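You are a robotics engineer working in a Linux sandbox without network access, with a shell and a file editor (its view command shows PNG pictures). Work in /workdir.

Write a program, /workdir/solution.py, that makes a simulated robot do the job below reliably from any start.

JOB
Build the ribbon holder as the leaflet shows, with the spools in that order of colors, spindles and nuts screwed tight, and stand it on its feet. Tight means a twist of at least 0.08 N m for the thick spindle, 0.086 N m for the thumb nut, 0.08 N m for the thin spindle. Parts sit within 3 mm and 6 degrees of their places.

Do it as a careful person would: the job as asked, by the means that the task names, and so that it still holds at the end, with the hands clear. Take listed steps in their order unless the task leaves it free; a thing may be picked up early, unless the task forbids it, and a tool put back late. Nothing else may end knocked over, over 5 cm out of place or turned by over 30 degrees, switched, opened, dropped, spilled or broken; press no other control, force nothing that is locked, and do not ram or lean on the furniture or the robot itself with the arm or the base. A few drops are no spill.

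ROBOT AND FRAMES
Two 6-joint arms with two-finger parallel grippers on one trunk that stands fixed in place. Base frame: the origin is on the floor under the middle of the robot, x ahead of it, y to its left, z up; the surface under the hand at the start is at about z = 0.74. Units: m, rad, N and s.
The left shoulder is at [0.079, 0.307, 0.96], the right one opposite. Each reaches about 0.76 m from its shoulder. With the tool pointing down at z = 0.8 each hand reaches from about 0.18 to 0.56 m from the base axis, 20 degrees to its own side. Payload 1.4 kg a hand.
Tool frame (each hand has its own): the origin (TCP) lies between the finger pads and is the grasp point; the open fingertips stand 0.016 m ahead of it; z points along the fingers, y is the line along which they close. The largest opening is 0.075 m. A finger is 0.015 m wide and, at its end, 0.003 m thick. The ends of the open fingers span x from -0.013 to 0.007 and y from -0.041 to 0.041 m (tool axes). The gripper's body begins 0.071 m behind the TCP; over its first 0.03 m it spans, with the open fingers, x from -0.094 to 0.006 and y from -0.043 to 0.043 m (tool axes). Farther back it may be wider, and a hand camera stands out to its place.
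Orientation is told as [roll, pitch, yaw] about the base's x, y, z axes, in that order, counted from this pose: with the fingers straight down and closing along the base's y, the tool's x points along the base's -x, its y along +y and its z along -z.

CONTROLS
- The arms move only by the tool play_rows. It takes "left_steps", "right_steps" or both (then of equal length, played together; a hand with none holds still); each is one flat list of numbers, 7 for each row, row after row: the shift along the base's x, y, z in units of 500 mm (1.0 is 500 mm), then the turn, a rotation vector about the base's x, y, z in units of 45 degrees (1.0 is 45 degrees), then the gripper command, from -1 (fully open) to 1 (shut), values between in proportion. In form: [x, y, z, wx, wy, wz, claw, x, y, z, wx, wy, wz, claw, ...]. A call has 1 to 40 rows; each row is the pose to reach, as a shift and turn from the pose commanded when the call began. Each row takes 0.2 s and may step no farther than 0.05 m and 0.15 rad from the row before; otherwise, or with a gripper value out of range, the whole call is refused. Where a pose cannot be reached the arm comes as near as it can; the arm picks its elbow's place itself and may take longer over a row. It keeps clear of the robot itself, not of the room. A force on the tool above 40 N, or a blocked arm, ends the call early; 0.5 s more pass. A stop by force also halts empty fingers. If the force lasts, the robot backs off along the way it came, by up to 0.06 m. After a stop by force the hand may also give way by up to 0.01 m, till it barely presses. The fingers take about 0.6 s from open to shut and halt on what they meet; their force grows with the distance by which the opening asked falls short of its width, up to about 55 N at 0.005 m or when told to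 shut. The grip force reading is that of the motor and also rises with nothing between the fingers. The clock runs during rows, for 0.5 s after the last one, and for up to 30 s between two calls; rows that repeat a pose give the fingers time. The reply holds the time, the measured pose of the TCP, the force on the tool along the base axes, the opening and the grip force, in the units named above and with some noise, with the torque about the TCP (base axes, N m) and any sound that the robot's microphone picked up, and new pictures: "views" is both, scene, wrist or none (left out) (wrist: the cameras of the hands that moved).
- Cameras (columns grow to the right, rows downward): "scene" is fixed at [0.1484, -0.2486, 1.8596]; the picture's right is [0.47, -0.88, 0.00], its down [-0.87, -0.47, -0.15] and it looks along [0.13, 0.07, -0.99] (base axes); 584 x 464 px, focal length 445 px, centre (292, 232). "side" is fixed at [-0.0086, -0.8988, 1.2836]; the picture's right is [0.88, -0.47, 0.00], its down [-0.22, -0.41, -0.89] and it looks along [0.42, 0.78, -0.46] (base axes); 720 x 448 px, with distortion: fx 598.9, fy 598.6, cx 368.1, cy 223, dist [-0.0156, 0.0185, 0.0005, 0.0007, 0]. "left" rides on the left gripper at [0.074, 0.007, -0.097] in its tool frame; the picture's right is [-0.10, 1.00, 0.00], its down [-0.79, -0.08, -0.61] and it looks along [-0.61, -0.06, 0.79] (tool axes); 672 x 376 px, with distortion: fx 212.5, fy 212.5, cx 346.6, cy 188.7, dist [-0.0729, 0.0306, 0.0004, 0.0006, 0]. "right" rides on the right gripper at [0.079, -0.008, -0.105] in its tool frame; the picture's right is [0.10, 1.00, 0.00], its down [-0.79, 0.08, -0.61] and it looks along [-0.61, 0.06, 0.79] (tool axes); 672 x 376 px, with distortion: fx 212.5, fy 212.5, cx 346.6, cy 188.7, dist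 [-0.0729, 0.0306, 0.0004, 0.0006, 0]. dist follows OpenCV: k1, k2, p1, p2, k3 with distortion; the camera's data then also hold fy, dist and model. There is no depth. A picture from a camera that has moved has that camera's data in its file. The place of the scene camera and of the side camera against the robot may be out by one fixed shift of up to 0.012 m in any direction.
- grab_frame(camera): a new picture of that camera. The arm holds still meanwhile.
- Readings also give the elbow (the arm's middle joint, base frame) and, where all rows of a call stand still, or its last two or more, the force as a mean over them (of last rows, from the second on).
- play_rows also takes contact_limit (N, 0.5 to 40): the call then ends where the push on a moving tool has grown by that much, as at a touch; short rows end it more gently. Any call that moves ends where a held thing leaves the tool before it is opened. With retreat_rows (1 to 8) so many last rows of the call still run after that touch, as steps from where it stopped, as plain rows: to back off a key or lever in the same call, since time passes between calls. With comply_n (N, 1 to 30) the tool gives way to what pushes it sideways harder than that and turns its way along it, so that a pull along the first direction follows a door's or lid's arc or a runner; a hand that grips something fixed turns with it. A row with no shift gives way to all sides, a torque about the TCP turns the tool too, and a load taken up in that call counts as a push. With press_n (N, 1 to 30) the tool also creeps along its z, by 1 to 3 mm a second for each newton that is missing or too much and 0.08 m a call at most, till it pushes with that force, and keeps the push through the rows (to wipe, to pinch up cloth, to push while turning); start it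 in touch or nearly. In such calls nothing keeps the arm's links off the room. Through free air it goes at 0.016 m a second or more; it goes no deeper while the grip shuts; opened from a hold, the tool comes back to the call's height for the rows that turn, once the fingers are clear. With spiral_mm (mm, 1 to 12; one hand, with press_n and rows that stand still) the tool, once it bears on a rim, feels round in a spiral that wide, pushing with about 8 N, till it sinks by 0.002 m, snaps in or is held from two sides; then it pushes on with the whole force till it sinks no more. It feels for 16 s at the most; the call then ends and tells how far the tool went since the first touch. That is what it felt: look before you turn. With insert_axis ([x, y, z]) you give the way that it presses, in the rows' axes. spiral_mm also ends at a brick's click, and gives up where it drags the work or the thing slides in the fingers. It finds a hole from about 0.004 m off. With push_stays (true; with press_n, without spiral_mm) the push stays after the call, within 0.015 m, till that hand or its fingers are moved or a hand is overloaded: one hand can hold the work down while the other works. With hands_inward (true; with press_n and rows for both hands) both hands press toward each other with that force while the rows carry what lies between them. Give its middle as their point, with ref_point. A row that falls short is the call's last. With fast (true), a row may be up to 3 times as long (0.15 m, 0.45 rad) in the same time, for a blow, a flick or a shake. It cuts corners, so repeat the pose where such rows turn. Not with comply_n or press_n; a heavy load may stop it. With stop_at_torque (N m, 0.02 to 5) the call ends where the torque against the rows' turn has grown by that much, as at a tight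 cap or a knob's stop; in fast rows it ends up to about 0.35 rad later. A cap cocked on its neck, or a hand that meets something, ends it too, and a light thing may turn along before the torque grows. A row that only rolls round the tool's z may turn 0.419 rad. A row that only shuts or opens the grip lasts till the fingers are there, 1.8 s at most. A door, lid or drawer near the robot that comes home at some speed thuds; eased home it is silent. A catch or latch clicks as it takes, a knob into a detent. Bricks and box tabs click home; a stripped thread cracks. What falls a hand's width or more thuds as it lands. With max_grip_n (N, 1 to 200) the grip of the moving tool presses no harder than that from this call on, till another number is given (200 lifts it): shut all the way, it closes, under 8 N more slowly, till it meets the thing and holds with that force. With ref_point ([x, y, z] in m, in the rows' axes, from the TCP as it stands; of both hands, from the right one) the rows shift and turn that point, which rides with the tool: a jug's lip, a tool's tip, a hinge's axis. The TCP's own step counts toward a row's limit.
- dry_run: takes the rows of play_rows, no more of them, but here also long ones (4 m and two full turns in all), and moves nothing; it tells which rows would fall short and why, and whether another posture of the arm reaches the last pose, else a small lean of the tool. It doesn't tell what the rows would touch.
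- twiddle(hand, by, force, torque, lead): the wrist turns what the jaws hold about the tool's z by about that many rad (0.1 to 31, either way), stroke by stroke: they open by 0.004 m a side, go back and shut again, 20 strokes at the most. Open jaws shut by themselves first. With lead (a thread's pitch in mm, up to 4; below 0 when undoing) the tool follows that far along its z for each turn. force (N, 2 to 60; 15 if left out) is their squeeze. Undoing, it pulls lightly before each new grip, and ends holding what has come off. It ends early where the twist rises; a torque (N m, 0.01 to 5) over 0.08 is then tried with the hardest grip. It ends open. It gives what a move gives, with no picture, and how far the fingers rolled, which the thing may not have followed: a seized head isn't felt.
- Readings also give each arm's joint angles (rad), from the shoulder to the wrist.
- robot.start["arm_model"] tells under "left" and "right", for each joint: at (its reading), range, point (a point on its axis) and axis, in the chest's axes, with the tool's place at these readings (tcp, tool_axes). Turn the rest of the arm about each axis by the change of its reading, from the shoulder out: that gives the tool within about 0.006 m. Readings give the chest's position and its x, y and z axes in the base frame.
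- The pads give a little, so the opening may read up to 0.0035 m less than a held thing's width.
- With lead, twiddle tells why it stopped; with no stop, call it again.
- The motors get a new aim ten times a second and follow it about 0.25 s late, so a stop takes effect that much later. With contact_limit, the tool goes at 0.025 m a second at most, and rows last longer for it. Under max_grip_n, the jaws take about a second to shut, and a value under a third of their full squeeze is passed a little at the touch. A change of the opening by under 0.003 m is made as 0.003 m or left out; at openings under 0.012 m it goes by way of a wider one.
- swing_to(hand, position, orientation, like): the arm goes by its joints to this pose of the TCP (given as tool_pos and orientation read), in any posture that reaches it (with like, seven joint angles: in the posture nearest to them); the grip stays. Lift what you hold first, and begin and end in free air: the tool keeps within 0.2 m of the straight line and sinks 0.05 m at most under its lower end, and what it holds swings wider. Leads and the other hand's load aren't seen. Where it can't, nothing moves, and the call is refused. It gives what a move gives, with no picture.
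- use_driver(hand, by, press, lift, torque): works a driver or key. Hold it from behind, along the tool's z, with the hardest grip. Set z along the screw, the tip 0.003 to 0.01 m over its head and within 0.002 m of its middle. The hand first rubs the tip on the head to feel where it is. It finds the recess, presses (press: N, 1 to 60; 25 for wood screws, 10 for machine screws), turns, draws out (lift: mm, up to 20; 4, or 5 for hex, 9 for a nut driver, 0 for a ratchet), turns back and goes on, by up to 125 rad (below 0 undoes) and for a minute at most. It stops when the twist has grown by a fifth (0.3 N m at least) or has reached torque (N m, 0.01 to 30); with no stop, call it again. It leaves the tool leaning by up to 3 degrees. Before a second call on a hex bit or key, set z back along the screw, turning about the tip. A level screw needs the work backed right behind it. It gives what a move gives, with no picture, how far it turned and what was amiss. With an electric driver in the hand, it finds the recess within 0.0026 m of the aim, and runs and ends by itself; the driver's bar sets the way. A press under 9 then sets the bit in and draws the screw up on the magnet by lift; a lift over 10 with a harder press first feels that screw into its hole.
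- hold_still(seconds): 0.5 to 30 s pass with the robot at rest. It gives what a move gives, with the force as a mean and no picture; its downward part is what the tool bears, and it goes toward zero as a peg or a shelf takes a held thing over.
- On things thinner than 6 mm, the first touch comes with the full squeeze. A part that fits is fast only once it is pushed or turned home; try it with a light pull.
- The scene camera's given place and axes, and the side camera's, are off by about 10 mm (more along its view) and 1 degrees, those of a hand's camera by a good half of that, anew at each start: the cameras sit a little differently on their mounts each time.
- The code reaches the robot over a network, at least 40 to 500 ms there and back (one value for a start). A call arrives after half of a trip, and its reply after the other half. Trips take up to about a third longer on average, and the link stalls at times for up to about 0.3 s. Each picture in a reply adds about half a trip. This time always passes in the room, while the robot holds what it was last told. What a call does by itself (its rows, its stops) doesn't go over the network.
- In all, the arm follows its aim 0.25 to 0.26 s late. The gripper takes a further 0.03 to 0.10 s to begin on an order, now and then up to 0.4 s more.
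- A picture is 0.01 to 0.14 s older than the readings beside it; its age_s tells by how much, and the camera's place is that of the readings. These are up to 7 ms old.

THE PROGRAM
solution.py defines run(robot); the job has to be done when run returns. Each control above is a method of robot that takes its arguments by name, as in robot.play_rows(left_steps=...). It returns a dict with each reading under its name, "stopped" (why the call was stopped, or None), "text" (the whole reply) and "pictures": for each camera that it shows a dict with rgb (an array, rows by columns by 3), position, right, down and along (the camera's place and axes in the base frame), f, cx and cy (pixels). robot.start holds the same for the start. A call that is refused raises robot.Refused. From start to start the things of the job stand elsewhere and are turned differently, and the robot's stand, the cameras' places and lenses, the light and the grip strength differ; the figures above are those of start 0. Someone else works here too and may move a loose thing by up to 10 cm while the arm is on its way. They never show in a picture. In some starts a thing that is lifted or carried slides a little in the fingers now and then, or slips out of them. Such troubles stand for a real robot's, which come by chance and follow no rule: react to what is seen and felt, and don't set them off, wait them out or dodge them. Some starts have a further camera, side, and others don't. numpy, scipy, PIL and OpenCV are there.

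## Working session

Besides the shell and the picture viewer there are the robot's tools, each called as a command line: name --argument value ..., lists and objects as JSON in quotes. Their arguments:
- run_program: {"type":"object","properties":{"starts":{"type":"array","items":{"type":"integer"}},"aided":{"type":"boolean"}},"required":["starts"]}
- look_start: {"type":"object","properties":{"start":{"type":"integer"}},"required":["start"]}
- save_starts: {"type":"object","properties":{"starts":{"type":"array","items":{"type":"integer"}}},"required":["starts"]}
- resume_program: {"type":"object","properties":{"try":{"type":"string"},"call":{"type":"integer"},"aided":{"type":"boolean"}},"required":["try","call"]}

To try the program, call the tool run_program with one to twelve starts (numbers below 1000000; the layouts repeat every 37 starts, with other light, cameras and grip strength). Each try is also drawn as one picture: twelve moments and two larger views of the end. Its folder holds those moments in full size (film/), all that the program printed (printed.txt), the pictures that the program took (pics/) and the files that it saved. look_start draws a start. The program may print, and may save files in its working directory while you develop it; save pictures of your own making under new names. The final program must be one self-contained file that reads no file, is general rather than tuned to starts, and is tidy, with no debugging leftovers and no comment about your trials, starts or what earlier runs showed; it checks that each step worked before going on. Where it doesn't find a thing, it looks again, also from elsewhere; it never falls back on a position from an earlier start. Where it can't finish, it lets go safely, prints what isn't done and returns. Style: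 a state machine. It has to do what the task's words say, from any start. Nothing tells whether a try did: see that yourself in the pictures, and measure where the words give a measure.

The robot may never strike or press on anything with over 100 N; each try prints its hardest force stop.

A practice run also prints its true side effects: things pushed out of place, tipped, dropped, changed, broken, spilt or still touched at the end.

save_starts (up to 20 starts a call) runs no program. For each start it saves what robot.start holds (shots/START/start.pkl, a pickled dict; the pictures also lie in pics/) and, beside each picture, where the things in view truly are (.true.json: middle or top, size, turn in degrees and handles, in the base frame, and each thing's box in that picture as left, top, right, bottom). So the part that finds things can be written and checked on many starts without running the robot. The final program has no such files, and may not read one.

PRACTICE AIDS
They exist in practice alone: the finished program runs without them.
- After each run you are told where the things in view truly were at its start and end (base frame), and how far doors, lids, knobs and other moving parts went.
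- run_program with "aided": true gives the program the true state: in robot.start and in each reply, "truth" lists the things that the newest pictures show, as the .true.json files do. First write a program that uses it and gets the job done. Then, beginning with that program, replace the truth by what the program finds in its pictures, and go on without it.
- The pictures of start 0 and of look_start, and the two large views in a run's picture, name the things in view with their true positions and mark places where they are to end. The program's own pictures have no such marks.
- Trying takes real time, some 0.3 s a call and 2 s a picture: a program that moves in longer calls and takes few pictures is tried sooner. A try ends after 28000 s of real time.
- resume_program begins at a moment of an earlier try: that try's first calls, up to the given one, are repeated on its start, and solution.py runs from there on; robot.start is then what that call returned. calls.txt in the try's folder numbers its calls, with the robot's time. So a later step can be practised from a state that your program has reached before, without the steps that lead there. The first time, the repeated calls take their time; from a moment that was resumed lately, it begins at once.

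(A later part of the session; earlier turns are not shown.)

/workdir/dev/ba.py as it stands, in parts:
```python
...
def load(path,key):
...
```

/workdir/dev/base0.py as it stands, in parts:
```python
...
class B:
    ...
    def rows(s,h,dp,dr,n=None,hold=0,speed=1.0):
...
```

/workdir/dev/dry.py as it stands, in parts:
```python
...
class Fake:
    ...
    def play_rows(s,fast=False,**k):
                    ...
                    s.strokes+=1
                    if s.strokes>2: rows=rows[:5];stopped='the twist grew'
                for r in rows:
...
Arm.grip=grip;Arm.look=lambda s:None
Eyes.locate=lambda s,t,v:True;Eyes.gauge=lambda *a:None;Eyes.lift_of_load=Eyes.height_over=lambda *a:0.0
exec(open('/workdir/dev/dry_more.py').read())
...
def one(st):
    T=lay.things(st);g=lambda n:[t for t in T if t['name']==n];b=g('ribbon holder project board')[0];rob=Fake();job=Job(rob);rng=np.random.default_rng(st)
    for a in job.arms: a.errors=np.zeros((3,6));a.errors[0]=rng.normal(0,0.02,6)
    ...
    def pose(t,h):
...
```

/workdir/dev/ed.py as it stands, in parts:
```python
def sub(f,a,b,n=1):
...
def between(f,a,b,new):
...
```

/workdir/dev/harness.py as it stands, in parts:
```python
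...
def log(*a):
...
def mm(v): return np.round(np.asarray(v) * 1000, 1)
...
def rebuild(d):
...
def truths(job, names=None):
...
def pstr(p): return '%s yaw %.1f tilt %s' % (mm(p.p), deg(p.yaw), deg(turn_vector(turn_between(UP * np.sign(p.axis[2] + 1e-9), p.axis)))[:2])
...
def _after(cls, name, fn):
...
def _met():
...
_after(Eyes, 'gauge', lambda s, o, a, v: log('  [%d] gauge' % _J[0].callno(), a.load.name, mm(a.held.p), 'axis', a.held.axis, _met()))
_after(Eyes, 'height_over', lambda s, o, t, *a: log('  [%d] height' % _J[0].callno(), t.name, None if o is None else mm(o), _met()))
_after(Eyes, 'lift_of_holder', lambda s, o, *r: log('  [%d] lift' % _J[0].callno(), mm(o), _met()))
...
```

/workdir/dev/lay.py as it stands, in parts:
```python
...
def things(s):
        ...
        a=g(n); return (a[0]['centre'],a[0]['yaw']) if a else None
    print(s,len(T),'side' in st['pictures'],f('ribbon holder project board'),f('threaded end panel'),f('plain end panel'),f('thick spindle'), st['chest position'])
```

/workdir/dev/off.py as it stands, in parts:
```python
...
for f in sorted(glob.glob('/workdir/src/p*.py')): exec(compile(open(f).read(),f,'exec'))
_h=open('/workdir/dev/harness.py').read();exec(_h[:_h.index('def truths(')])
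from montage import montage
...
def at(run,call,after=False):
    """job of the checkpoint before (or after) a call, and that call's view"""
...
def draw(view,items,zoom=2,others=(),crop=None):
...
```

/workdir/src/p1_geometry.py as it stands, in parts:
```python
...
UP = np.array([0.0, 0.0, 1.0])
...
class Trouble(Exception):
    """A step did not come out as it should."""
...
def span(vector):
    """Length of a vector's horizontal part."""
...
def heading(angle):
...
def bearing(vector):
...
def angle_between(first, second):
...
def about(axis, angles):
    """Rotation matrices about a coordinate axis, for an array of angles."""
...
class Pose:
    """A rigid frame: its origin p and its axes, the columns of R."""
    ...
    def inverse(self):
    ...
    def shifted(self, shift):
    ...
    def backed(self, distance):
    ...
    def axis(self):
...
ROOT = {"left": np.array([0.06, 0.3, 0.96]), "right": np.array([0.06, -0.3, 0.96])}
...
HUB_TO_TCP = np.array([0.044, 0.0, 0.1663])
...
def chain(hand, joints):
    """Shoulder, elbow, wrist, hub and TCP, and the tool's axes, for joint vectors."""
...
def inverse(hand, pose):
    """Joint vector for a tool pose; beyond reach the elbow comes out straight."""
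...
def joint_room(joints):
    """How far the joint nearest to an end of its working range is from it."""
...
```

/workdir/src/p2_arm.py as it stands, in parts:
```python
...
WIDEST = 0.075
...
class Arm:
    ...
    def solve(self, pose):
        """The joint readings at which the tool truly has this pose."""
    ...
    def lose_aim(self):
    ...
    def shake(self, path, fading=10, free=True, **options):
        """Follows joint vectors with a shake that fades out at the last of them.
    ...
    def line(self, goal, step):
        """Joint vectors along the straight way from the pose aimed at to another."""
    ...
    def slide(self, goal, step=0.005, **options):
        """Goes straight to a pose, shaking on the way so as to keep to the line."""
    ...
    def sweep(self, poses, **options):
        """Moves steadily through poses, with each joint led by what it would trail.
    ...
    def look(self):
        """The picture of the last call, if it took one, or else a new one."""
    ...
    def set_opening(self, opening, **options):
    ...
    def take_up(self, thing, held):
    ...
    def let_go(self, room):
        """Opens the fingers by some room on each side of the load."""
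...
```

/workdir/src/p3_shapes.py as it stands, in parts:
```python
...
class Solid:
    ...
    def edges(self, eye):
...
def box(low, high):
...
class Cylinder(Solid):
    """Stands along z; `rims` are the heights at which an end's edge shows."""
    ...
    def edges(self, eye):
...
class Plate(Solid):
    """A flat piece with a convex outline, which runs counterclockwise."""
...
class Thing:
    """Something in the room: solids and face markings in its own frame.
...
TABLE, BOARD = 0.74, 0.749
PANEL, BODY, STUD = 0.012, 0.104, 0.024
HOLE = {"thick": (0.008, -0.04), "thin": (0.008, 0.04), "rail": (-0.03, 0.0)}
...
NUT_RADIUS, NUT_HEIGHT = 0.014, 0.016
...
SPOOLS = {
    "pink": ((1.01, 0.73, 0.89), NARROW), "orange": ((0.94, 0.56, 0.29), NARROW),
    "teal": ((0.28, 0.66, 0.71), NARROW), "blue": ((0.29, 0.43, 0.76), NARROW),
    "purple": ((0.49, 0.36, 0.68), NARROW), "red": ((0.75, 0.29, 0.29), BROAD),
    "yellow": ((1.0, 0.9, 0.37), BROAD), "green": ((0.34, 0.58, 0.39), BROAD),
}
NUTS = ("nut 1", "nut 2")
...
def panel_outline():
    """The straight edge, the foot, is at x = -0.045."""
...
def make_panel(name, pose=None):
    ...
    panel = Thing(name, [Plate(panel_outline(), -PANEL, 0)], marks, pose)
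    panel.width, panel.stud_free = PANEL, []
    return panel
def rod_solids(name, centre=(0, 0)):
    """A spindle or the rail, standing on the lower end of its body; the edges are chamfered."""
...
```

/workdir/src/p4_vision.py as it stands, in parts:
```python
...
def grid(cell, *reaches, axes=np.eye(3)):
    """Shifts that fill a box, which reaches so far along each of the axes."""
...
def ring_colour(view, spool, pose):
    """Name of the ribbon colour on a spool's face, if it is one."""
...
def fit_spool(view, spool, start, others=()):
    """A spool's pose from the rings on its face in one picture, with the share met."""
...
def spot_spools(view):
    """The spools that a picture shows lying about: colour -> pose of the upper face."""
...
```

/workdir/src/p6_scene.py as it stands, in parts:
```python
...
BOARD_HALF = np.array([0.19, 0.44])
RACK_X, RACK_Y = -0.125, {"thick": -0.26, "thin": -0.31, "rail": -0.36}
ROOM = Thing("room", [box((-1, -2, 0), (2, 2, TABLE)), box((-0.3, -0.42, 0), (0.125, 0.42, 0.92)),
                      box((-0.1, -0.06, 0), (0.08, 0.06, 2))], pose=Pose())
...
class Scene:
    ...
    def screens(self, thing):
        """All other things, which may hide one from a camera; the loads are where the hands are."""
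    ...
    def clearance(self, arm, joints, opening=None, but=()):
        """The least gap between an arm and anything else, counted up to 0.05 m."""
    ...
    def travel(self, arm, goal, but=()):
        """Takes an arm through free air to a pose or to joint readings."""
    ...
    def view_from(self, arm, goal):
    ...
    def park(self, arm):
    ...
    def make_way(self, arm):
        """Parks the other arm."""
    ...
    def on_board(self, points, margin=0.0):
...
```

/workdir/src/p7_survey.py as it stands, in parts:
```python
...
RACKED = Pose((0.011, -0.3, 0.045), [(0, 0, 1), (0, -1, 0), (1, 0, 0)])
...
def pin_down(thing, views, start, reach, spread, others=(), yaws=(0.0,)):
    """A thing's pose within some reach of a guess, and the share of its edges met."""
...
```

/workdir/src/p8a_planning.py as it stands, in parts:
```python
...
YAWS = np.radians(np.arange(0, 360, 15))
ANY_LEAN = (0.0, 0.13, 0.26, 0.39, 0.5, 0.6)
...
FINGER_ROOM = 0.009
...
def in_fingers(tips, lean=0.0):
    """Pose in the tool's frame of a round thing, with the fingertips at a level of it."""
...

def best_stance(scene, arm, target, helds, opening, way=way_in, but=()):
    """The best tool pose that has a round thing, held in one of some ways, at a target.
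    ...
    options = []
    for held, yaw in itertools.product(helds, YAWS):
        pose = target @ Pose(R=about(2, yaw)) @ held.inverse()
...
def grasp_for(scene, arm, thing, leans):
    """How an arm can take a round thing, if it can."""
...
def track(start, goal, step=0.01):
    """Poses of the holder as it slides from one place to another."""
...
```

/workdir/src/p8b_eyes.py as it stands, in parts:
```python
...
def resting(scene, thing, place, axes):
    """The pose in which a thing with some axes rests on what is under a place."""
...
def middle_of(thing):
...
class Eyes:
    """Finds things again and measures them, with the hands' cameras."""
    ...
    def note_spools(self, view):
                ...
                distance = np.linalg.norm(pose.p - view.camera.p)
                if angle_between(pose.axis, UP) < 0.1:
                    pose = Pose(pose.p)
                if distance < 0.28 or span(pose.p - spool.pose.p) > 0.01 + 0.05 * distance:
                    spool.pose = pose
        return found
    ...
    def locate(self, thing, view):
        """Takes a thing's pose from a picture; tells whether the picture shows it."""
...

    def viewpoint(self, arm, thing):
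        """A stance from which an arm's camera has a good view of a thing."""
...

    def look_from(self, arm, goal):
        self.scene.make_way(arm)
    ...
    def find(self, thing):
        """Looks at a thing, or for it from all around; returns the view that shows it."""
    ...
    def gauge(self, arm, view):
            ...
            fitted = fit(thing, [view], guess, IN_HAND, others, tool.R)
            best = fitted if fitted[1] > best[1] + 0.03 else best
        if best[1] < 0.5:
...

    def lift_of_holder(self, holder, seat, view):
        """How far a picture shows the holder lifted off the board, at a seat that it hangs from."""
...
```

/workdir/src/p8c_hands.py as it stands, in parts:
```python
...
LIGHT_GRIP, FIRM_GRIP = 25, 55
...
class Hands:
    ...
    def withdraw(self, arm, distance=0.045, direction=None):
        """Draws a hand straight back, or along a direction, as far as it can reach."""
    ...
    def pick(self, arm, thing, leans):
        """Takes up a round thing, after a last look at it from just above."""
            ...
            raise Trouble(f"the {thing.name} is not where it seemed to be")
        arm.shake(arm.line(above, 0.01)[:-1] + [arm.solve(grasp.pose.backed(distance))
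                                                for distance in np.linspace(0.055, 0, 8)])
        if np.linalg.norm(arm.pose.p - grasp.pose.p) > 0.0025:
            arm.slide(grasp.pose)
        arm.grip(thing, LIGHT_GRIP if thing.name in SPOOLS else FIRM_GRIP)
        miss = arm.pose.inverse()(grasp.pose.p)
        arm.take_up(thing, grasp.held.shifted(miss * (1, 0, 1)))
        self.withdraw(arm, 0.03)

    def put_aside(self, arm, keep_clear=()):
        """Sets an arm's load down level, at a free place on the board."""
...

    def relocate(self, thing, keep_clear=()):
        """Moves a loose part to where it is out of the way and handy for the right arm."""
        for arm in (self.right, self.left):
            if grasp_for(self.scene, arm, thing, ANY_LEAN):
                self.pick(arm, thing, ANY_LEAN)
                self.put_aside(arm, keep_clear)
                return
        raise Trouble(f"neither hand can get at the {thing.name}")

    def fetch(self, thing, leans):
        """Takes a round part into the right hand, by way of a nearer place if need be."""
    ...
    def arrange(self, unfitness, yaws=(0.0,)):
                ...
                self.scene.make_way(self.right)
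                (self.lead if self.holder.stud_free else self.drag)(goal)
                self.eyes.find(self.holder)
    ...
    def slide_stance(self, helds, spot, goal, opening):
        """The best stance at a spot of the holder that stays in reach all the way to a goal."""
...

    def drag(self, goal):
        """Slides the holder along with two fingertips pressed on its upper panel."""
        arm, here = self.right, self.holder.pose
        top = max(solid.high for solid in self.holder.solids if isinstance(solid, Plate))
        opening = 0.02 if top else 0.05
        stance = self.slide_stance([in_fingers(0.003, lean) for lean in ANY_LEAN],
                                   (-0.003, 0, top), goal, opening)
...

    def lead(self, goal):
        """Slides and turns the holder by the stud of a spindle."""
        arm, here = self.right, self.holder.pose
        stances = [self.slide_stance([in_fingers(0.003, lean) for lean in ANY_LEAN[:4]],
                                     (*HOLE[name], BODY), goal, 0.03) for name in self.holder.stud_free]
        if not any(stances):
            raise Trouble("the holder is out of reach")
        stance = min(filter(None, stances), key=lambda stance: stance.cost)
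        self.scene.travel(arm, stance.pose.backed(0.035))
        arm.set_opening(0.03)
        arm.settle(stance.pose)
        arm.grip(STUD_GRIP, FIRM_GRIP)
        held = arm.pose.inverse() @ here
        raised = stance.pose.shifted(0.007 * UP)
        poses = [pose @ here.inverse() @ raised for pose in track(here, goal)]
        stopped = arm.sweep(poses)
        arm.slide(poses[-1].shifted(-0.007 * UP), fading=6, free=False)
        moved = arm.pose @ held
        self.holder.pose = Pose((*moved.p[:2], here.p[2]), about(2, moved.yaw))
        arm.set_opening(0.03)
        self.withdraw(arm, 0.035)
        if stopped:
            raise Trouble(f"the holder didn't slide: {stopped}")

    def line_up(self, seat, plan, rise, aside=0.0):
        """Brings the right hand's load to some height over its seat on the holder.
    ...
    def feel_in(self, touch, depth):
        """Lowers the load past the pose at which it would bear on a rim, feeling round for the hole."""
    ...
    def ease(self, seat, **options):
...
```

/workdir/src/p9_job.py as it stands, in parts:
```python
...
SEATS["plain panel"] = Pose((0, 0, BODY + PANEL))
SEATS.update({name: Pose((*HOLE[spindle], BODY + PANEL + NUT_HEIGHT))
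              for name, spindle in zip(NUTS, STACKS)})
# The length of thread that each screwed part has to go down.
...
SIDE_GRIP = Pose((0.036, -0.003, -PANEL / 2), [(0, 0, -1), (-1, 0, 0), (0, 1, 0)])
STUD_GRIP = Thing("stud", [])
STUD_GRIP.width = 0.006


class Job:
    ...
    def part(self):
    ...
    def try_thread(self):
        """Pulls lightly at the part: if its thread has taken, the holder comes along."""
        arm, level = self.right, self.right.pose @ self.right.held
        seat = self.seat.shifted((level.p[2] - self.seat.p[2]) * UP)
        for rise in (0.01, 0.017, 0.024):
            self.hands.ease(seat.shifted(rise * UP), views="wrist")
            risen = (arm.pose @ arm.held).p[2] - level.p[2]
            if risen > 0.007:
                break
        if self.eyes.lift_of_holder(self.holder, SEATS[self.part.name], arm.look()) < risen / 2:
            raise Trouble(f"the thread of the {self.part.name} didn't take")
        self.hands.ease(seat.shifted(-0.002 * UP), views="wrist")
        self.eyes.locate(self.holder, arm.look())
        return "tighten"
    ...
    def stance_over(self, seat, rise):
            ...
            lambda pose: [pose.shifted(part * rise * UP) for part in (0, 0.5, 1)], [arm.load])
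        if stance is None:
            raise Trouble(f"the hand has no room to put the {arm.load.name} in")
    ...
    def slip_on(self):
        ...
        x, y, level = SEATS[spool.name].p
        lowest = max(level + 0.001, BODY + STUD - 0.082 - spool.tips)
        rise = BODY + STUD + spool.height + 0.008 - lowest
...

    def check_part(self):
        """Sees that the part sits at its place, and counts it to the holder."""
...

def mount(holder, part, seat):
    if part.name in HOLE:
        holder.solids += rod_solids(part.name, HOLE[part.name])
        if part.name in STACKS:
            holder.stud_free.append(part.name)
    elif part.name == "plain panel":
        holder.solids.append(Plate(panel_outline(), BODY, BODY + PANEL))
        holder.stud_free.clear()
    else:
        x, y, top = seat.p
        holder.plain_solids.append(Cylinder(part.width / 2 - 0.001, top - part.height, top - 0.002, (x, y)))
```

```bash
cd /workdir/dev; python3 - <<'E'
from off import *
import lay
class A: pass
for st in lay.STARTS:
    T=lay.things(st);b=[t for t in T if t['name']=='ribbon holder project board'][0]
    B=Pose((*b['centre'][:2],BOARD),about(2,np.radians(b['yaw']+90)));P=B@RACKED
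    o=[]
    for flip in (Pose(),Pose((0,0,-PANEL),about(0,math.pi))):
        g=P@flip@SIDE_GRIP
        o.append('hub %.3f roll %5.2f room %5.2f %5.2f'%(span(g(-HUB_TO_TCP)-ROOT['right']),inverse('right',g)[5],joint_room(inverse('right',g)),joint_room(inverse('right',g.backed(0.035)))))
    if st<37 and (span(P.p-ROOT['right'])>0.43 or st<3): print(st,P.p.round(3),' | '.join(o))
E
```

```text
0 [ 0.437 -0.46   0.794] hub 0.421 roll  1.09 room  0.53  0.42 | hub 0.390 roll -1.86 room  0.14  0.14
1 [ 0.557 -0.414  0.794] hub 0.515 roll  1.27 room  0.07 -0.22 | hub 0.496 roll -1.72 room  0.26  0.13
2 [ 0.511 -0.29   0.794] hub 0.446 roll  1.50 room  0.46  0.35 | hub 0.448 roll -1.46 room  0.45  0.34
3 [ 0.501 -0.212  0.794] hub 0.437 roll  1.70 room  0.30  0.30 | hub 0.454 roll -1.27 room  0.43  0.32
8 [ 0.558 -0.232  0.794] hub 0.492 roll  1.64 room  0.28  0.15 | hub 0.504 roll -1.34 room  0.21  0.06
9 [ 0.514 -0.274  0.794] hub 0.448 roll  1.54 room  0.45  0.34 | hub 0.453 roll -1.42 room  0.44  0.32
10 [ 0.528 -0.417  0.794] hub 0.487 roll  1.26 room  0.30  0.18 | hub 0.469 roll -1.72 room  0.28  0.27
11 [ 0.453 -0.491  0.794] hub 0.453 roll  1.00 room  0.44  0.32 | hub 0.414 roll -1.98 room  0.02  0.02
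12 [ 0.505 -0.371  0.794] hub 0.452 roll  1.34 room  0.44  0.33 | hub 0.441 roll -1.62 room  0.38  0.36
13 [ 0.49  -0.223  0.794] hub 0.425 roll  1.67 room  0.33  0.33 | hub 0.441 roll -1.28 room  0.48  0.36
14 [ 0.554 -0.253  0.794] hub 0.490 roll  1.55 room  0.29  0.17 | hub 0.495 roll -1.43 room  0.26  0.14Traceback (most recent call last):
  File "<stdin>", line 5, in <module>
IndexError: list index out of range
```

```bash
cd /workdir/dev; python3 - <<'E'
from off import *
import lay
for st in lay.STARTS:
    T=lay.things(st);b=[t for t in T if t['name']=='ribbon holder project board']
    if not b: print(st,'no board',len(T)); continue
    b=b[0];B=Pose((*b['centre'][:2],BOARD),about(2,np.radians(b['yaw']+90)));P=B@RACKED
    o=[]
    for flip in (Pose(),Pose((0,0,-PANEL),about(0,math.pi))):
        g=P@flip@SIDE_GRIP
        o.append('hub %.3f roll %5.2f room %5.2f %5.2f'%(span(g(-HUB_TO_TCP)-ROOT['right']),inverse('right',g)[5],joint_room(inverse('right',g)),joint_room(inverse('right',g.backed(0.035)))))
    if st>14 and (span(P.p-ROOT['right'])>0.46): print(st,P.p.round(3),' | '.join(o))
print(lay.STARTS)
E
```

```text
15 no board 15
19 [ 0.54  -0.344  0.794] hub 0.481 roll  1.41 room  0.33  0.21 | hub 0.474 roll -1.56 room  0.36  0.24
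23 [ 0.545 -0.247  0.794] hub 0.478 roll  1.61 room  0.34  0.22 | hub 0.489 roll -1.36 room  0.30  0.17
25 [ 0.547 -0.375  0.794] hub 0.494 roll  1.35 room  0.27  0.14 | hub 0.483 roll -1.62 room  0.32  0.20
33 [ 0.548 -0.374  0.794] hub 0.496 roll  1.34 room  0.26  0.13 | hub 0.483 roll -1.64 room  0.32  0.20
34 no board 15
35 [ 0.545 -0.433  0.794] hub 0.509 roll  1.24 room  0.18  0.00 | hub 0.488 roll -1.74 room  0.26  0.17
[0, 1, 2, 3, 4, 5, 6, 7, 8, 9, 10, 11, 12, 13, 14, 15, 16, 17, 19, 20, 21, 22, 23, 24, 25, 26, 27, 28, 29, 30, 31, 32, 33, 34, 35, 36, 55]
```

```bash
cd /workdir/dev; python3 - <<'E'
from ed import *
sub('p6_scene.py','box((-0.3, -0.42, 0), (0.125, 0.42, 0.92))','box((-0.3, -0.5, 0), (0.15, 0.5, 1.04))')
sub('p3_shapes.py','panel.width, panel.stud_free = PANEL, []','panel.width, panel.handles = PANEL, {}')
sub('p8a_planning.py','def best_stance(scene, arm, target, helds, opening, way=way_in, but=()):','def best_stance(scene, arm, target, helds, opening, way=way_in, but=(), yaws=YAWS):')
sub('p8a_planning.py','itertools.product(helds, YAWS)','itertools.product(helds, yaws)')
between('p8b_eyes.py','    def viewpoint(','    def look_from(','''    def viewpoint(self, arm, thing, above=0.03):
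        """A stance from which an arm's camera has a good view of a thing."""
        top = max(thing.pose(solid.corners)[:, 2].max() for solid in thing.solids)
        place = Pose((*middle_of(thing)[:2], max(top + above, BOARD + 0.09)))
        aside, yaws = 0.03, YAWS
        if abs(thing.pose.axis[2]) < 0.5 and isinstance(thing.solids[0], Plate):
            aside, yaws = -0.015, bearing(thing.pose.axis) + np.array([0, math.pi]) + YAWS[:5, None] - YAWS[2]
        helds = [in_fingers(0.0, lean).shifted((aside - 0.05 * lean, 0, 0)) for lean in ANY_LEAN]
        return best_stance(self.scene, arm, place, helds, WIDEST, lambda pose: [pose], yaws=yaws.ravel())

''')
sub('p8b_eyes.py','''                if angle_between(pose.axis, UP) < 0.1:
                    pose = Pose(pose.p)
''','''                if angle_between(pose.axis, UP) < 0.1:
                    sight, level = pose.p - view.camera.p, resting(self.scene, spool, pose.p, np.eye(3)).p[2]
                    pose = Pose(pose.p + sight / sight[2] * np.clip(level - pose.p[2], -0.003, 0.003))
''')
sub('p8b_eyes.py','fitted[1] > best[1] + 0.03','fitted[1] > best[1] + 0.12')
sub('p8b_eyes.py','''    def lift_of_holder(''','''    def watch(self, arm, view):
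        """Measures where an arm's load is, in a picture of the other hand's camera."""
        thing = arm.load
        pose, met = pin_down(thing, [view], arm.pose @ arm.held, 0.012, (0.01,) * 3 + (0.05,) * 3,
                             self.scene.screens(thing), np.radians((-4, -2, 0, 2, 4)))
        if met < 0.55:
            raise Trouble(f"the {thing.name} is not to be seen in the fingers")
        arm.held = arm.pose.inverse() @ pose
        return pose

    def lift_of_holder(''')
# hands
sub('p8c_hands.py','''        arm.shake(arm.line(above, 0.01)[:-1] + [arm.solve(grasp.pose.backed(distance))
                                                for distance in np.linspace(0.055, 0, 8)])
        if np.linalg.norm(arm.pose.p - grasp.pose.p) > 0.0025:
            arm.slide(grasp.pose)
        arm.grip(thing, LIGHT_GRIP if thing.name in SPOOLS else FIRM_GRIP)
        miss = arm.pose.inverse()(grasp.pose.p)
        arm.take_up(thing, grasp.held.shifted(miss * (1, 0, 1)))
        self.withdraw(arm, 0.03)
''','''        self.take(arm, thing, grasp.pose, grasp.held, 0.055)
        self.withdraw(arm, 0.03)

    def take(self, arm, thing, pose, held, distance):
        """Goes in along the fingers, from some distance, and grips a thing."""
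        arm.shake(arm.line(pose.backed(distance), 0.01)[:-1]
                  + [arm.solve(pose.backed(part)) for part in np.linspace(distance, 0, 8)])
        if np.linalg.norm(arm.pose.p - pose.p) > 0.0025:
            arm.slide(pose)
        arm.grip(thing, LIGHT_GRIP if thing.name in SPOOLS else FIRM_GRIP)
        arm.take_up(thing, held.shifted(arm.pose.inverse()(pose.p) * (1, 0, 1)))

    def hoist(self, height):
        """Lifts the right hand's load by a small height; returns how much higher it had to aim."""
        arm, start = self.right, self.right.pose
        for rise in height + np.array([0.003, 0.009, 0.015]):
            arm.slide(start.shifted(rise * UP), fading=3, free=False)
            if arm.pose.p[2] - start.p[2] > height:
                break
        return rise
''')
between('p8c_hands.py','    def relocate(','    def fetch(','''    def relocate(self, thing, keep_clear=()):
        """Moves a loose part to where it is out of the way and handy for the right arm."""
        grasps = {arm: grasp_for(self.scene, arm, thing, ANY_LEAN) for arm in self.scene.arms}
        if not any(grasps.values()):
            raise Trouble(f"neither hand can get at the {thing.name}")
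        arm = min(filter(grasps.get, grasps), key=lambda arm: grasps[arm].cost + 0.3 * (arm is self.left))
        self.pick(arm, thing, ANY_LEAN)
        self.put_aside(arm, keep_clear)

''')
sub('p8c_hands.py','self.holder.stud_free else','self.holder.handles else')
between('p8c_hands.py','    def drag(','        if stance is None:','''    def drag(self, goal):
        """Slides the bare panel along with two fingertips pressed on it."""
        arm, here, opening = self.right, self.holder.pose, 0.05
        stance = self.slide_stance([in_fingers(0.003, lean) for lean in ANY_LEAN],
                                   (-0.003, 0, 0), goal, opening)
''')
between('p8c_hands.py','    def lead(','    def line_up(','''    def lead(self, goal):
        """Carries the holder, just clear of the board, by a spindle's stud or nut."""
        arm, holder, here = self.right, self.holder, self.holder.pose
        choices = [(self.slide_stance([in_fingers(0.003, lean) for lean in ANY_LEAN[:4]],
                                      (*HOLE[name], level), goal, width + 0.024), width)
                   for name, (level, width) in holder.handles.items()]
        if not any(stance for stance, _ in choices):
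            raise Trouble("the holder is out of reach")
        stance, holder.width = min((choice for choice in choices if choice[0]),
                                   key=lambda choice: choice[0].cost)
        arm.set_opening(holder.width + 0.024)
        self.scene.travel(arm, stance.pose.backed(0.035))
        self.take(arm, holder, stance.pose, stance.pose.inverse() @ here, 0.035)
        rise = self.hoist(0.005)
        poses = [pose.shifted(rise * UP) @ arm.held.inverse() for pose in track(here, goal)]
        stopped = arm.sweep(poses)
        arm.slide(poses[-1].shifted(-(rise + 0.002) * UP), fading=6, free=False)
        arm.let_go(0.012)
        holder.pose = Pose((*holder.pose.p[:2], here.p[2]), about(2, holder.pose.yaw))
        self.withdraw(arm, 0.035)
        if stopped:
            raise Trouble(f"the holder met something on its way: {stopped}")

''')
# job
sub('p9_job.py','''STUD_GRIP = Thing("stud", [])
STUD_GRIP.width = 0.006
''','''# The plain panel is the same either way up.
FLIPS = (Pose(), Pose((0, 0, -PANEL), about(0, math.pi)))
ON_FEET = Pose((0, 0, 0.045), about(1, -math.pi / 2))
''')
sub('p9_job.py','''        arm, level = self.right, self.right.pose @ self.right.held
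        seat = self.seat.shifted((level.p[2] - self.seat.p[2]) * UP)
        for rise in (0.01, 0.017, 0.024):
            self.hands.ease(seat.shifted(rise * UP), views="wrist")
            risen = (arm.pose @ arm.held).p[2] - level.p[2]
            if risen > 0.007:
                break
        if self.eyes.lift_of_holder(self.holder, SEATS[self.part.name], arm.look()) < risen / 2:
            raise Trouble(f"the thread of the {self.part.name} didn't take")
        self.hands.ease(seat.shifted(-0.002 * UP), views="wrist")
''','''        arm, start = self.right, self.right.pose
        self.hands.hoist(0.007)
        risen = arm.pose.p[2] - start.p[2]
        if self.eyes.lift_of_holder(self.holder, SEATS[self.part.name], arm.look()) < risen / 2:
            raise Trouble(f"the thread of the {self.part.name} didn't take")
        arm.slide(start.shifted(-0.002 * UP), 0.01, fading=3, free=False, views="wrist")
''')
sub('p9_job.py','BODY + STUD - 0.082 - spool.tips','BODY + STUD - 0.074 - spool.tips')
sub('p9_job.py','''    def check_part(self):''','''    def take_panel(self):
        """Takes the plain panel out of its rack, by its rounded edge."""
        arm, panel = self.right, self.part
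        self.eyes.find(panel)
        self.scene.make_way(arm)
        grasp = max((panel.pose @ flip @ SIDE_GRIP for flip in FLIPS), key=lambda pose: joint_room(
            np.array([arm.solve(pose), arm.solve(pose.backed(0.04))])))
        arm.set_opening(PANEL + 2 * FINGER_ROOM)
        self.scene.travel(arm, grasp.backed(0.04))
        self.hands.take(arm, panel, grasp, SIDE_GRIP.inverse(), 0.04)
        self.hands.withdraw(arm, 0.035)
        return "lay_on"

    def lay_on(self):
        """Lowers the plain panel over the studs, guided by the left hand's camera."""
        arm, stance = self.right, self.eyes.viewpoint(self.left, self.holder, 0.07)
        if not stance or not self.eyes.locate(self.holder, self.eyes.look_from(self.left, stance.pose)):
            raise Trouble("the holder is not to be seen from the left")
        up = self.holder.pose.axis
        touch = self.seat.shifted(STUD * up)
        hover = touch.shifted(0.007 * up)
        self.scene.travel(arm, hover.shifted(0.012 * up) @ arm.held.inverse())
        arm.shake([arm.aimed_joints])
        holes = [(*HOLE[name], 0) for name in STACKS]
        for _ in range(6):
            misses = self.eyes.watch(arm, self.left.look())(holes) - hover(holes)
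            log('misses', mm(misses).tolist())
            if max(map(span, misses)) < 0.001 and misses[0, 2] < 0.004:
                break
            arm.slide(hover @ arm.held.inverse())
        self.hands.feel_in(touch @ arm.held.inverse(), 0.01)
        home = self.seat @ arm.held.inverse()
        arm.slide(home.shifted(-0.015 * up), 0.004, fading=5, free=False)
        log('down', pstr(self.eyes.watch(arm, self.left.look())), pstr(self.seat))
        arm.slide(arm.pose, fading=3, free=False)
        arm.let_go(0.005)
        self.hands.withdraw(arm, 0.04)
        return "check_part"

    def stand_up(self):
        """Takes the holder by its upper panel and stands it on the panels' straight edges."""
        arm, holder = self.right, self.holder
        grip = SEATS["plain panel"] @ SIDE_GRIP
        self.scene.make_way(arm)
        holder.width = PANEL
        arm.set_opening(PANEL + 2 * FINGER_ROOM)
        if not self.eyes.locate(holder, self.scene.view_from(arm, (holder.pose @ grip).backed(0.04))):
            raise Trouble("the holder is not to be seen from the side")
        self.hands.take(arm, holder, holder.pose @ grip, grip.inverse(), 0.04)
        pose = plan_standing(self.scene, arm)
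        self.hands.hoist(0.015)
        arm.lose_aim()
        self.scene.travel(arm, pose.shifted(0.025 * UP))
        arm.slide(pose.shifted(-0.012 * UP), 0.004, fading=5, free=False)
        arm.let_go(FINGER_ROOM)
        holder.pose = pose @ arm.held
        self.hands.withdraw(arm)
        return "inspect"

    def inspect(self):
        for arm in self.arms:
            self.scene.park(arm)
        return "done"

    def check_part(self):''')
sub('p9_job.py','''ON_FEET = Pose((0, 0, 0.045), about(1, -math.pi / 2))
''','')
between('p9_job.py','def mount(',None,'''def mount(holder, part, seat):
    """Adds a part to the holder's shape, and notes by what the holder can now be carried."""
    x, y, top = seat.p
    if part.name in HOLE:
        holder.solids += rod_solids(part.name, (x, y))
    elif part.name == "plain panel":
        holder.solids.append(Plate(panel_outline(), BODY, top))
    else:
        holder.plain_solids.append(Cylinder(part.width / 2 - 0.001, top - part.height, top - 0.002, (x, y)))
    if part.name in STACKS:
        holder.handles[part.name] = BODY, 0.006
    elif part.name == "plain panel":
        holder.handles = dict.fromkeys(STACKS, (top, 0.006))
    elif part.name in NUTS:
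        holder.handles[NUT_SPINDLE[part.name]] = top + part.tips - 0.003, part.width
''')
sub('p9_job.py','''SEATS.update({name: Pose((*HOLE[spindle], BODY + PANEL + NUT_HEIGHT))
              for name, spindle in zip(NUTS, STACKS)})''','''NUT_SPINDLE = dict(zip(NUTS, STACKS))
SEATS.update({name: Pose((*HOLE[NUT_SPINDLE[name]], BODY + PANEL + NUT_HEIGHT)) for name in NUTS})''')
open('/workdir/src/p8a_planning.py','a').write('''

ON_FEET = Pose((0, 0, 0.045), about(1, -math.pi / 2))


def plan_standing(scene, arm):
    """The tool pose, not far off, that stands the holder in an arm's hand on its feet."""
    feet = [(-0.045, y, z) for y in (-0.088, 0.088) for z in (-PANEL, BODY + PANEL)]
    options = []
    for place, yaw in itertools.product(scene.board.pose(grid(0.02, *BOARD_HALF)), YAWS):
        stand = Pose(place, about(2, yaw)) @ ON_FEET
        if span(place - arm.pose.p) < 0.3 and scene.on_board(stand(feet), 0.015):
            pose = stand @ arm.held.inverse()
            joints, hub = inverse(arm.hand, pose), span(pose(-HUB_TO_TCP) - ROOT[arm.hand])
            if joint_room(joints) > 0.15:
                options.append((np.linalg.norm(joints - arm.joints) + 10 * max(0.0, hub - 0.42), pose))
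    for _, pose in sorted(options, key=lambda option: option[0]):
        if scene.clearance(arm, arm.solve(pose.shifted(0.012 * UP))) > 0.009:
            return pose
    raise Trouble("there is no place to stand the holder")
''')
sub('/workdir/dev/harness.py',"_after(Eyes, 'height_over'","_after(Eyes, 'watch', lambda s, o, a, v: log('  [%d] watch' % _J[0].callno(), pstr(o), 'held', mm(a.held.p), _met(), truths(_J[0], ['panel'])))\n_after(Eyes, 'height_over'")
sub('/workdir/dev/dry.py',"Eyes.lift_of_load=Eyes.height_over=lambda *a:0.0","Eyes.height_over=lambda *a:0.0;Eyes.lift_of_holder=lambda *a:0.01;Eyes.watch=lambda s,a,v:a.pose@a.held;log=mm=lambda *a:np.zeros(1);pstr=str")
sub('/workdir/dev/dry.py',"b=g('ribbon holder project board')[0];","b=(g('ribbon holder project board') or [dict(centre=np.array(g('threaded end panel')[0]['centre'])+0.015*heading(np.radians(g('threaded end panel')[0]['yaw']+90)),yaw=g('threaded end panel')[0]['yaw'])])[0];")
sub('/workdir/dev/dry.py',"rows=rows[:5];stopped","rows=rows[:3];stopped")
E
time python3 dry.py 0
```

```text
0 t 562 calls 224 pics 37 cpu 8 room -0.00  drag(0.40,-0.19) LLLL FAIL take_part ['purple'] Trouble('neither hand can get at the purple')Traceback (most recent call last):
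  File "/workdir/dev/dry.py", line 64, in one
    job.state=getattr(job,job.state)()
              ~~~~~~~~~~~~~~~~~~~~~~^^
  File "/workdir/src/p9_job.py", line 121, in take_part
    self.hands.fetch(self.part, ANY_LEAN[:3] if name in SPOOLS else (0.0,))
    ~~~~~~~~~~~~~~~~^^^^^^^^^^^^^^^^^^^^^^^^^^^^^^^^^^^^^^^^^^^^^^^^^^^^^^^
  File "/workdir/src/p8c_hands.py", line 103, in fetch
    self.relocate(thing)
    ~~~~~~~~~~~~~^^^^^^^
  File "/workdir/src/p8c_hands.py", line 94, in relocate
    raise Trouble(f"neither hand can get at the {thing.name}")
Trouble: neither hand can get at the purple

real	0m9.360s
user	0m9.271s
sys	0m0.044s
```

```bash
cd /workdir/dev; python3 - <<'E'
from off import *
import re
D=pickle.load(open('../runs/028_start0/dry.pkl','rb'))
job=rebuild(pickle.load(open('../runs/011_start0/ck/0072_place_holder_00227.3_0.329_0.443.pkl','rb')));arm=job.right;arm.errors*=0
bad=np.array(['body' in t for q,t in D])
F=[]
for q,t in D:
    P,ax=chain('right',q); tool=Pose(P[-1],ax)
    F.append([tool((0.083,0,-0.1)),P[3],P[2],tool((-0.044,0,-0.09)),min((tool((x,y,-0.08)) for x in (-0.094,0.006) for y in (-0.045,0.045)),key=lambda p:p[0]),(P[1]+P[2])/2])
F=np.array(F)
for i in np.argsort(F[:,1,0])[:75]:
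    print('BAD' if bad[i] else '   ',' '.join('%s %5.2f %5.2f %4.2f|'%(n,*F[i,k]) for k,n in ((1,'hub'),(2,'wr'),(0,'cam'),(4,'palm'))),D[i][0][[0,2]].round(2),(re.findall(r'short by ([0-9.]+) m',D[i][1]) or [''])[0])
E
```

```text
    hub  0.12 -0.55 0.98| wr  0.11 -0.53 1.05| cam  0.05 -0.54 0.85| palm  0.12 -0.59 0.88| [-1.34  2.43] 
BAD hub  0.13 -0.54 0.98| wr  0.13 -0.55 1.05| cam  0.06 -0.59 0.86| palm  0.10 -0.51 0.88| [-1.29  2.32] 0.086
    hub  0.16 -0.52 0.97| wr  0.16 -0.52 1.04| cam  0.09 -0.54 0.84| palm  0.15 -0.48 0.87| [-1.16  2.44] 
BAD hub  0.16 -0.49 0.99| wr  0.16 -0.49 1.06| cam  0.08 -0.54 0.88| palm  0.13 -0.46 0.89| [-1.08  2.5 ] 0.054
    hub  0.17 -0.47 1.04| wr  0.16 -0.45 1.11| cam  0.09 -0.47 0.92| palm  0.17 -0.43 0.94| [-1.    2.51] 
BAD hub  0.17 -0.49 1.00| wr  0.17 -0.50 1.07| cam  0.10 -0.55 0.89| palm  0.13 -0.47 0.90| [-1.05  2.43] 0.039
BAD hub  0.18 -0.49 0.95| wr  0.18 -0.50 1.03| cam  0.12 -0.53 0.83| palm  0.16 -0.45 0.85| [-1.01  2.5 ] 0.016
    hub  0.19  0.09 1.00| wr  0.19  0.08 1.08| cam  0.32  0.09 0.94| palm  0.14  0.04 0.92| [1.26 1.59] 
BAD hub  0.19 -0.30 1.04| wr  0.17 -0.30 1.11| cam  0.09 -0.26 0.94| palm  0.15 -0.33 0.95| [0.01 2.68] 0.054
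BAD hub  0.19 -0.03 1.04| wr  0.17 -0.06 1.11| cam  0.18 -0.12 0.93| palm  0.14 -0.04 0.94| [1.13 2.19] 0.016
    hub  0.19  0.10 1.04| wr  0.18  0.09 1.12| cam  0.24 -0.01 0.96| palm  0.12  0.13 0.96| [1.26 1.5 ] 
    hub  0.19 -0.53 1.04| wr  0.18 -0.53 1.12| cam  0.10 -0.56 0.93| palm  0.16 -0.49 0.94| [-1.07  2.22] 
    hub  0.19 -0.53 1.01| wr  0.19 -0.53 1.09| cam  0.30 -0.50 0.93| palm  0.12 -0.50 0.93| [-1.06  2.27] 0.178
BAD hub  0.19 -0.41 1.01| wr  0.18 -0.40 1.08| cam  0.21 -0.33 0.90| palm  0.14 -0.49 0.95| [-0.71  2.66] 0.03
    hub  0.19 -0.51 0.98| wr  0.18 -0.49 1.05| cam  0.20 -0.41 0.88| palm  0.14 -0.58 0.91| [-1.    2.47] 
BAD hub  0.19  0.02 1.03| wr  0.19  0.00 1.11| cam  0.22 -0.08 0.94| palm  0.14  0.08 0.96| [1.17 1.95] 0.014
BAD hub  0.19  0.06 1.03| wr  0.19  0.04 1.10| cam  0.13 -0.04 0.94| palm  0.14  0.05 0.93| [1.21 1.76] 0.029
    hub  0.20 -0.56 1.00| wr  0.19 -0.55 1.07| cam  0.19 -0.45 0.91| palm  0.15 -0.53 0.90| [-1.09  2.22] 
BAD hub  0.20 -0.45 1.01| wr  0.20 -0.45 1.08| cam  0.29 -0.41 0.91| palm  0.11 -0.44 0.94| [-0.83  2.49] 0.026
BAD hub  0.20  0.14 1.04| wr  0.19  0.12 1.11| cam  0.24  0.04 0.94| palm  0.13  0.19 0.97| [1.27 1.28] 0.013
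    hub  0.20 -0.50 0.98| wr  0.20 -0.50 1.05| cam  0.09 -0.55 0.90| palm  0.14 -0.48 0.89| [-0.96  2.43] 
BAD hub  0.20 -0.19 0.99| wr  0.19 -0.19 1.06| cam  0.19 -0.30 0.91| palm  0.15 -0.22 0.90| [0.68 2.66] 0.018
BAD hub  0.20 -0.47 1.00| wr  0.20 -0.47 1.07| cam  0.12 -0.56 0.92| palm  0.14 -0.47 0.91| [-0.87  2.46] 0.041
    hub  0.20 -0.31 1.04| wr  0.19 -0.30 1.11| cam  0.17 -0.39 0.93| palm  0.15 -0.30 0.94| [-0.04  2.63] 
BAD hub  0.20  0.12 0.97| wr  0.19  0.10 1.04| cam  0.20  0.01 0.87| palm  0.16  0.10 0.87| [1.24 1.56] 0.049
    hub  0.20 -0.55 0.99| wr  0.20 -0.55 1.07| cam  0.11 -0.47 0.92| palm  0.13 -0.55 0.91| [-1.06  2.2 ] 
BAD hub  0.20 -0.14 0.97| wr  0.20 -0.14 1.05| cam  0.18 -0.27 0.91| palm  0.15 -0.18 0.89| [0.84 2.55] 0.024
    hub  0.20 -0.58 1.00| wr  0.20 -0.58 1.07| cam  0.30 -0.51 0.93| palm  0.13 -0.58 0.91| [-1.1   2.09] 
    hub  0.20  0.00 1.02| wr  0.20 -0.00 1.09| cam  0.23 -0.11 0.94| palm  0.15  0.05 0.94| [1.13 1.98] 
    hub  0.20 -0.45 1.03| wr  0.21 -0.46 1.10| cam  0.16 -0.52 0.91| palm  0.16 -0.43 0.93| [-0.81  2.4 ] 
BAD hub  0.20 -0.08 1.01| wr  0.19 -0.10 1.08| cam  0.18 -0.18 0.91| palm  0.16 -0.09 0.92| [0.99 2.35] 0.008
    hub  0.20 -0.04 1.03| wr  0.20 -0.04 1.10| cam  0.31 -0.09 0.95| palm  0.13 -0.06 0.95| [1.06 2.1 ] 
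    hub  0.20  0.17 1.02| wr  0.20  0.15 1.09| cam  0.18  0.08 0.92| palm  0.16  0.17 0.92| [1.27 1.06] 
    hub  0.20 -0.43 1.03| wr  0.20 -0.43 1.10| cam  0.26 -0.32 0.96| palm  0.14 -0.46 0.94| [-0.73  2.48] 
    hub  0.21 -0.55 0.95| wr  0.21 -0.55 1.02| cam  0.15 -0.58 0.83| palm  0.18 -0.50 0.85| [-1.04  2.26] 
    hub  0.21 -0.28 1.03| wr  0.18 -0.28 1.10| cam  0.17 -0.35 0.92| palm  0.17 -0.26 0.93| [0.14 2.68] 
    hub  0.21 -0.20 1.04| wr  0.21 -0.20 1.12| cam  0.28 -0.30 0.96| palm  0.14 -0.18 0.96| [0.6 2.5] 
    hub  0.21 -0.54 1.02| wr  0.21 -0.55 1.09| cam  0.13 -0.60 0.91| palm  0.17 -0.52 0.92| [-1.03  2.14] 
    hub  0.21  0.06 1.04| wr  0.20  0.05 1.12| cam  0.11  0.03 0.94| palm  0.17  0.10 0.95| [1.19 1.68] 
    hub  0.21 -0.50 1.00| wr  0.21 -0.49 1.07| cam  0.15 -0.53 0.88| palm  0.19 -0.45 0.90| [-0.92  2.37] 
BAD hub  0.21 -0.29 1.01| wr  0.21 -0.29 1.08| cam  0.13 -0.20 0.94| palm  0.14 -0.29 0.92| [0.04 2.69] 0.018
BAD hub  0.21 -0.07 0.96| wr  0.21 -0.07 1.04| cam  0.33 -0.11 0.90| palm  0.15 -0.10 0.87| [0.99 2.32] 0.019
BAD hub  0.21 -0.10 0.97| wr  0.21 -0.10 1.05| cam  0.29 -0.20 0.91| palm  0.15 -0.08 0.88| [0.94 2.39] 0.013
    hub  0.21 -0.11 1.05| wr  0.20 -0.12 1.12| cam  0.23 -0.20 0.94| palm  0.15 -0.04 0.99| [0.9  2.33] 
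    hub  0.21  0.02 1.00| wr  0.20 -0.02 1.06| cam  0.17 -0.04 0.87| palm  0.18  0.04 0.90| [1.12 2.09] 
    hub  0.21 -0.49 1.01| wr  0.20 -0.47 1.08| cam  0.22 -0.40 0.89| palm  0.17 -0.48 0.91| [-0.89  2.46] 
    hub  0.22 -0.48 1.05| wr  0.21 -0.47 1.12| cam  0.29 -0.40 0.95| palm  0.13 -0.50 0.98| [-0.85  2.31] 
    hub  0.22 -0.12 1.01| wr  0.21 -0.13 1.08| cam  0.24 -0.24 0.93| palm  0.16 -0.07 0.93| [0.85 2.41] 
    hub  0.22 -0.39 1.04| wr  0.22 -0.39 1.11| cam  0.16 -0.50 0.96| palm  0.16 -0.41 0.94| [-0.52  2.5 ] 
BAD hub  0.22 -0.33 1.04| wr  0.22 -0.33 1.11| cam  0.12 -0.42 0.97| palm  0.15 -0.33 0.95| [-0.21  2.56] 0.013
BAD hub  0.22 -0.20 0.96| wr  0.21 -0.20 1.03| cam  0.18 -0.13 0.84| palm  0.19 -0.22 0.86| [0.57 2.68] 0.014
    hub  0.22 -0.49 0.96| wr  0.22 -0.49 1.03| cam  0.32 -0.44 0.86| palm  0.14 -0.48 0.89| [-0.85  2.42] 
    hub  0.22 -0.43 0.98| wr  0.21 -0.42 1.06| cam  0.26 -0.36 0.86| palm  0.15 -0.49 0.93| [-0.67  2.59] 
    hub  0.22  0.13 1.03| wr  0.21  0.09 1.10| cam  0.17  0.10 0.90| palm  0.21  0.18 0.94| [1.21 1.47] 
    hub  0.22 -0.29 1.03| wr  0.22 -0.29 1.11| cam  0.20 -0.42 0.97| palm  0.17 -0.34 0.95| [0.03 2.57] 
    hub  0.22  0.20 1.00| wr  0.21  0.16 1.06| cam  0.17  0.14 0.88| palm  0.19  0.23 0.90| [1.25 1.03] 
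    hub  0.22 -0.41 1.03| wr  0.21 -0.40 1.10| cam  0.15 -0.46 0.92| palm  0.19 -0.38 0.93| [-0.59  2.51] 
BAD hub  0.22  0.19 0.97| wr  0.21  0.15 1.03| cam  0.23  0.13 0.84| palm  0.18  0.28 0.93| [1.25 1.15] 0.011
    hub  0.22 -0.15 1.01| wr  0.22 -0.15 1.08| cam  0.29 -0.26 0.94| palm  0.16 -0.13 0.92| [0.74 2.44] 
    hub  0.22 -0.20 1.01| wr  0.22 -0.20 1.08| cam  0.28 -0.31 0.95| palm  0.17 -0.17 0.92| [0.56 2.53] 
    hub  0.23 -0.14 0.99| wr  0.23 -0.13 1.06| cam  0.19 -0.05 0.88| palm  0.19 -0.14 0.89| [0.78 2.41] 
    hub  0.23 -0.33 1.05| wr  0.23 -0.33 1.12| cam  0.26 -0.25 0.93| palm  0.16 -0.39 0.99| [-0.17  2.5 ] 
    hub  0.23 -0.20 0.99| wr  0.23 -0.20 1.06| cam  0.21 -0.33 0.93| palm  0.18 -0.24 0.90| [0.54 2.58] 
    hub  0.23 -0.48 0.96| wr  0.21 -0.46 1.03| cam  0.16 -0.49 0.83| palm  0.23 -0.44 0.86| [-0.82  2.53] 
    hub  0.23 -0.12 1.01| wr  0.23 -0.12 1.08| cam  0.19 -0.06 0.89| palm  0.20 -0.15 0.91| [0.8  2.32] 
    hub  0.23 -0.35 1.03| wr  0.19 -0.34 1.09| cam  0.17 -0.34 0.91| palm  0.24 -0.40 0.93| [-0.29  2.68] 
    hub  0.23  0.14 1.01| wr  0.23  0.13 1.09| cam  0.28  0.03 0.93| palm  0.17  0.18 0.93| [1.2  1.16] 
    hub  0.23  0.12 1.01| wr  0.23  0.11 1.08| cam  0.17  0.15 0.88| palm  0.22  0.08 0.90| [1.18 1.31] 
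    hub  0.23 -0.10 0.98| wr  0.22 -0.11 1.05| cam  0.18 -0.19 0.88| palm  0.18 -0.10 0.88| [0.86 2.39] 
    hub  0.23 -0.51 0.97| wr  0.23 -0.50 1.05| cam  0.29 -0.46 0.85| palm  0.14 -0.55 0.92| [-0.88  2.34] 
BAD hub  0.24 -0.27 1.04| wr  0.23 -0.27 1.12| cam  0.11 -0.31 0.97| palm  0.18 -0.25 0.95| [0.14 2.5 ] 0.029
    hub  0.24 -0.52 1.04| wr  0.24 -0.52 1.12| cam  0.18 -0.59 0.94| palm  0.19 -0.50 0.95| [-0.89  2.09] 
    hub  0.24 -0.36 0.99| wr  0.23 -0.36 1.06| cam  0.17 -0.46 0.91| palm  0.18 -0.37 0.90| [-0.33  2.62] 
    hub  0.24 -0.49 0.97| wr  0.24 -0.49 1.05| cam  0.12 -0.53 0.91| palm  0.18 -0.46 0.88| [-0.81  2.36] 
    hub  0.24  0.07 1.02| wr  0.24  0.07 1.10| cam  0.33  0.03 0.91| palm  0.15  0.06 0.96| [1.12 1.54] 
```

```bash
cd /workdir/dev; python3 - <<'E'
from off import *
ims=[]
for c in (266,272):
    job,v=at('027_start0',c); t=job.things['orange']; print(spot_spools(v).keys())
    pose,met=fit_spool(v,t,t.pose); print(met,pose.p,ring_colour(v,t,pose),v.opening)
    ims.append(draw(v,[(t,t.pose)],1))
cv2.imwrite('/tmp/a.png',np.hstack(ims))
import lay
for st in lay.STARTS:
    print(st,[(t['name'][:3],t['centre'][:2],t.get('tilt')) for t in lay.things(st) if t['centre'][0]<0.27 and ('spool' in t['name'] or 'nut' in t['name'])],end='; ')
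E
```

```text
dict_keys([])
0.984375 [0.2323 0.2674 0.7695] orange 0.0677
dict_keys([])
0.96875 [0.2311 0.2672 0.769 ] orange 0.0679
0 [('nar', [0.244, 0.266], 22)]; 1 []; 2 []; 3 []; 4 [('bro', [0.259, 0.433], 0), ('nar', [0.262, -0.086], 0), ('thu', [0.235, -0.16], 41)]; 5 [('nar', [0.249, 0.169], 21)]; 6 [('bro', [0.269, 0.202], 0), ('nar', [0.241, 0.071], 17), ('nar', [0.252, 0.384], 19)]; 7 [('nar', [0.195, 0.378], 16), ('thu', [0.241, -0.097], 0)]; 8 []; 9 []; 10 []; 11 [('nar', [0.259, 0.084], 0)]; 12 []; 13 []; 14 []; 15 [('nar', [0.239, 0.36], 0)]; 16 [('nar', [0.238, -0.055], 0), ('nar', [0.243, 0.27], 0)]; 17 [('nar', [0.242, 0.342], 0), ('nar', [0.267, 0.131], 0)]; 19 []; 20 [('nar', [0.236, 0.001], 20), ('nar', [0.256, 0.231], 0)]; 21 [('nar', [0.25, 0.337], 16)]; 22 [('nar', [0.233, 0.226], 13), ('nar', [0.238, 0.477], 15), ('thu', [0.261, -0.184], 0)]; 23 []; 24 [('nar', [0.207, 0.428], 0), ('nar', [0.211, 0.183], 0), ('thu', [0.197, -0.185], 90)]; 25 []; 26 []; 27 [('bro', [0.202, -0.127], 17), ('nar', [0.238, 0.222], 0), ('nar', [0.232, 0.075], 0)]; 28 []; 29 []; 30 []; 31 [('bro', [0.25, 0.497], 13), ('nar', [0.251, 0.064], 17), ('thu', [0.236, -0.334], 0)]; 32 [('nar', [0.195, 0.028], 16), ('nar', [0.24, -0.054], 0)]; 33 []; 34 []; 35 []; 36 []; 55 [('nar', [0.205, -0.011], 0), ('nar', [0.245, 0.264], 0), ('thu', [0.269, 0.132], 0)]; 
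```

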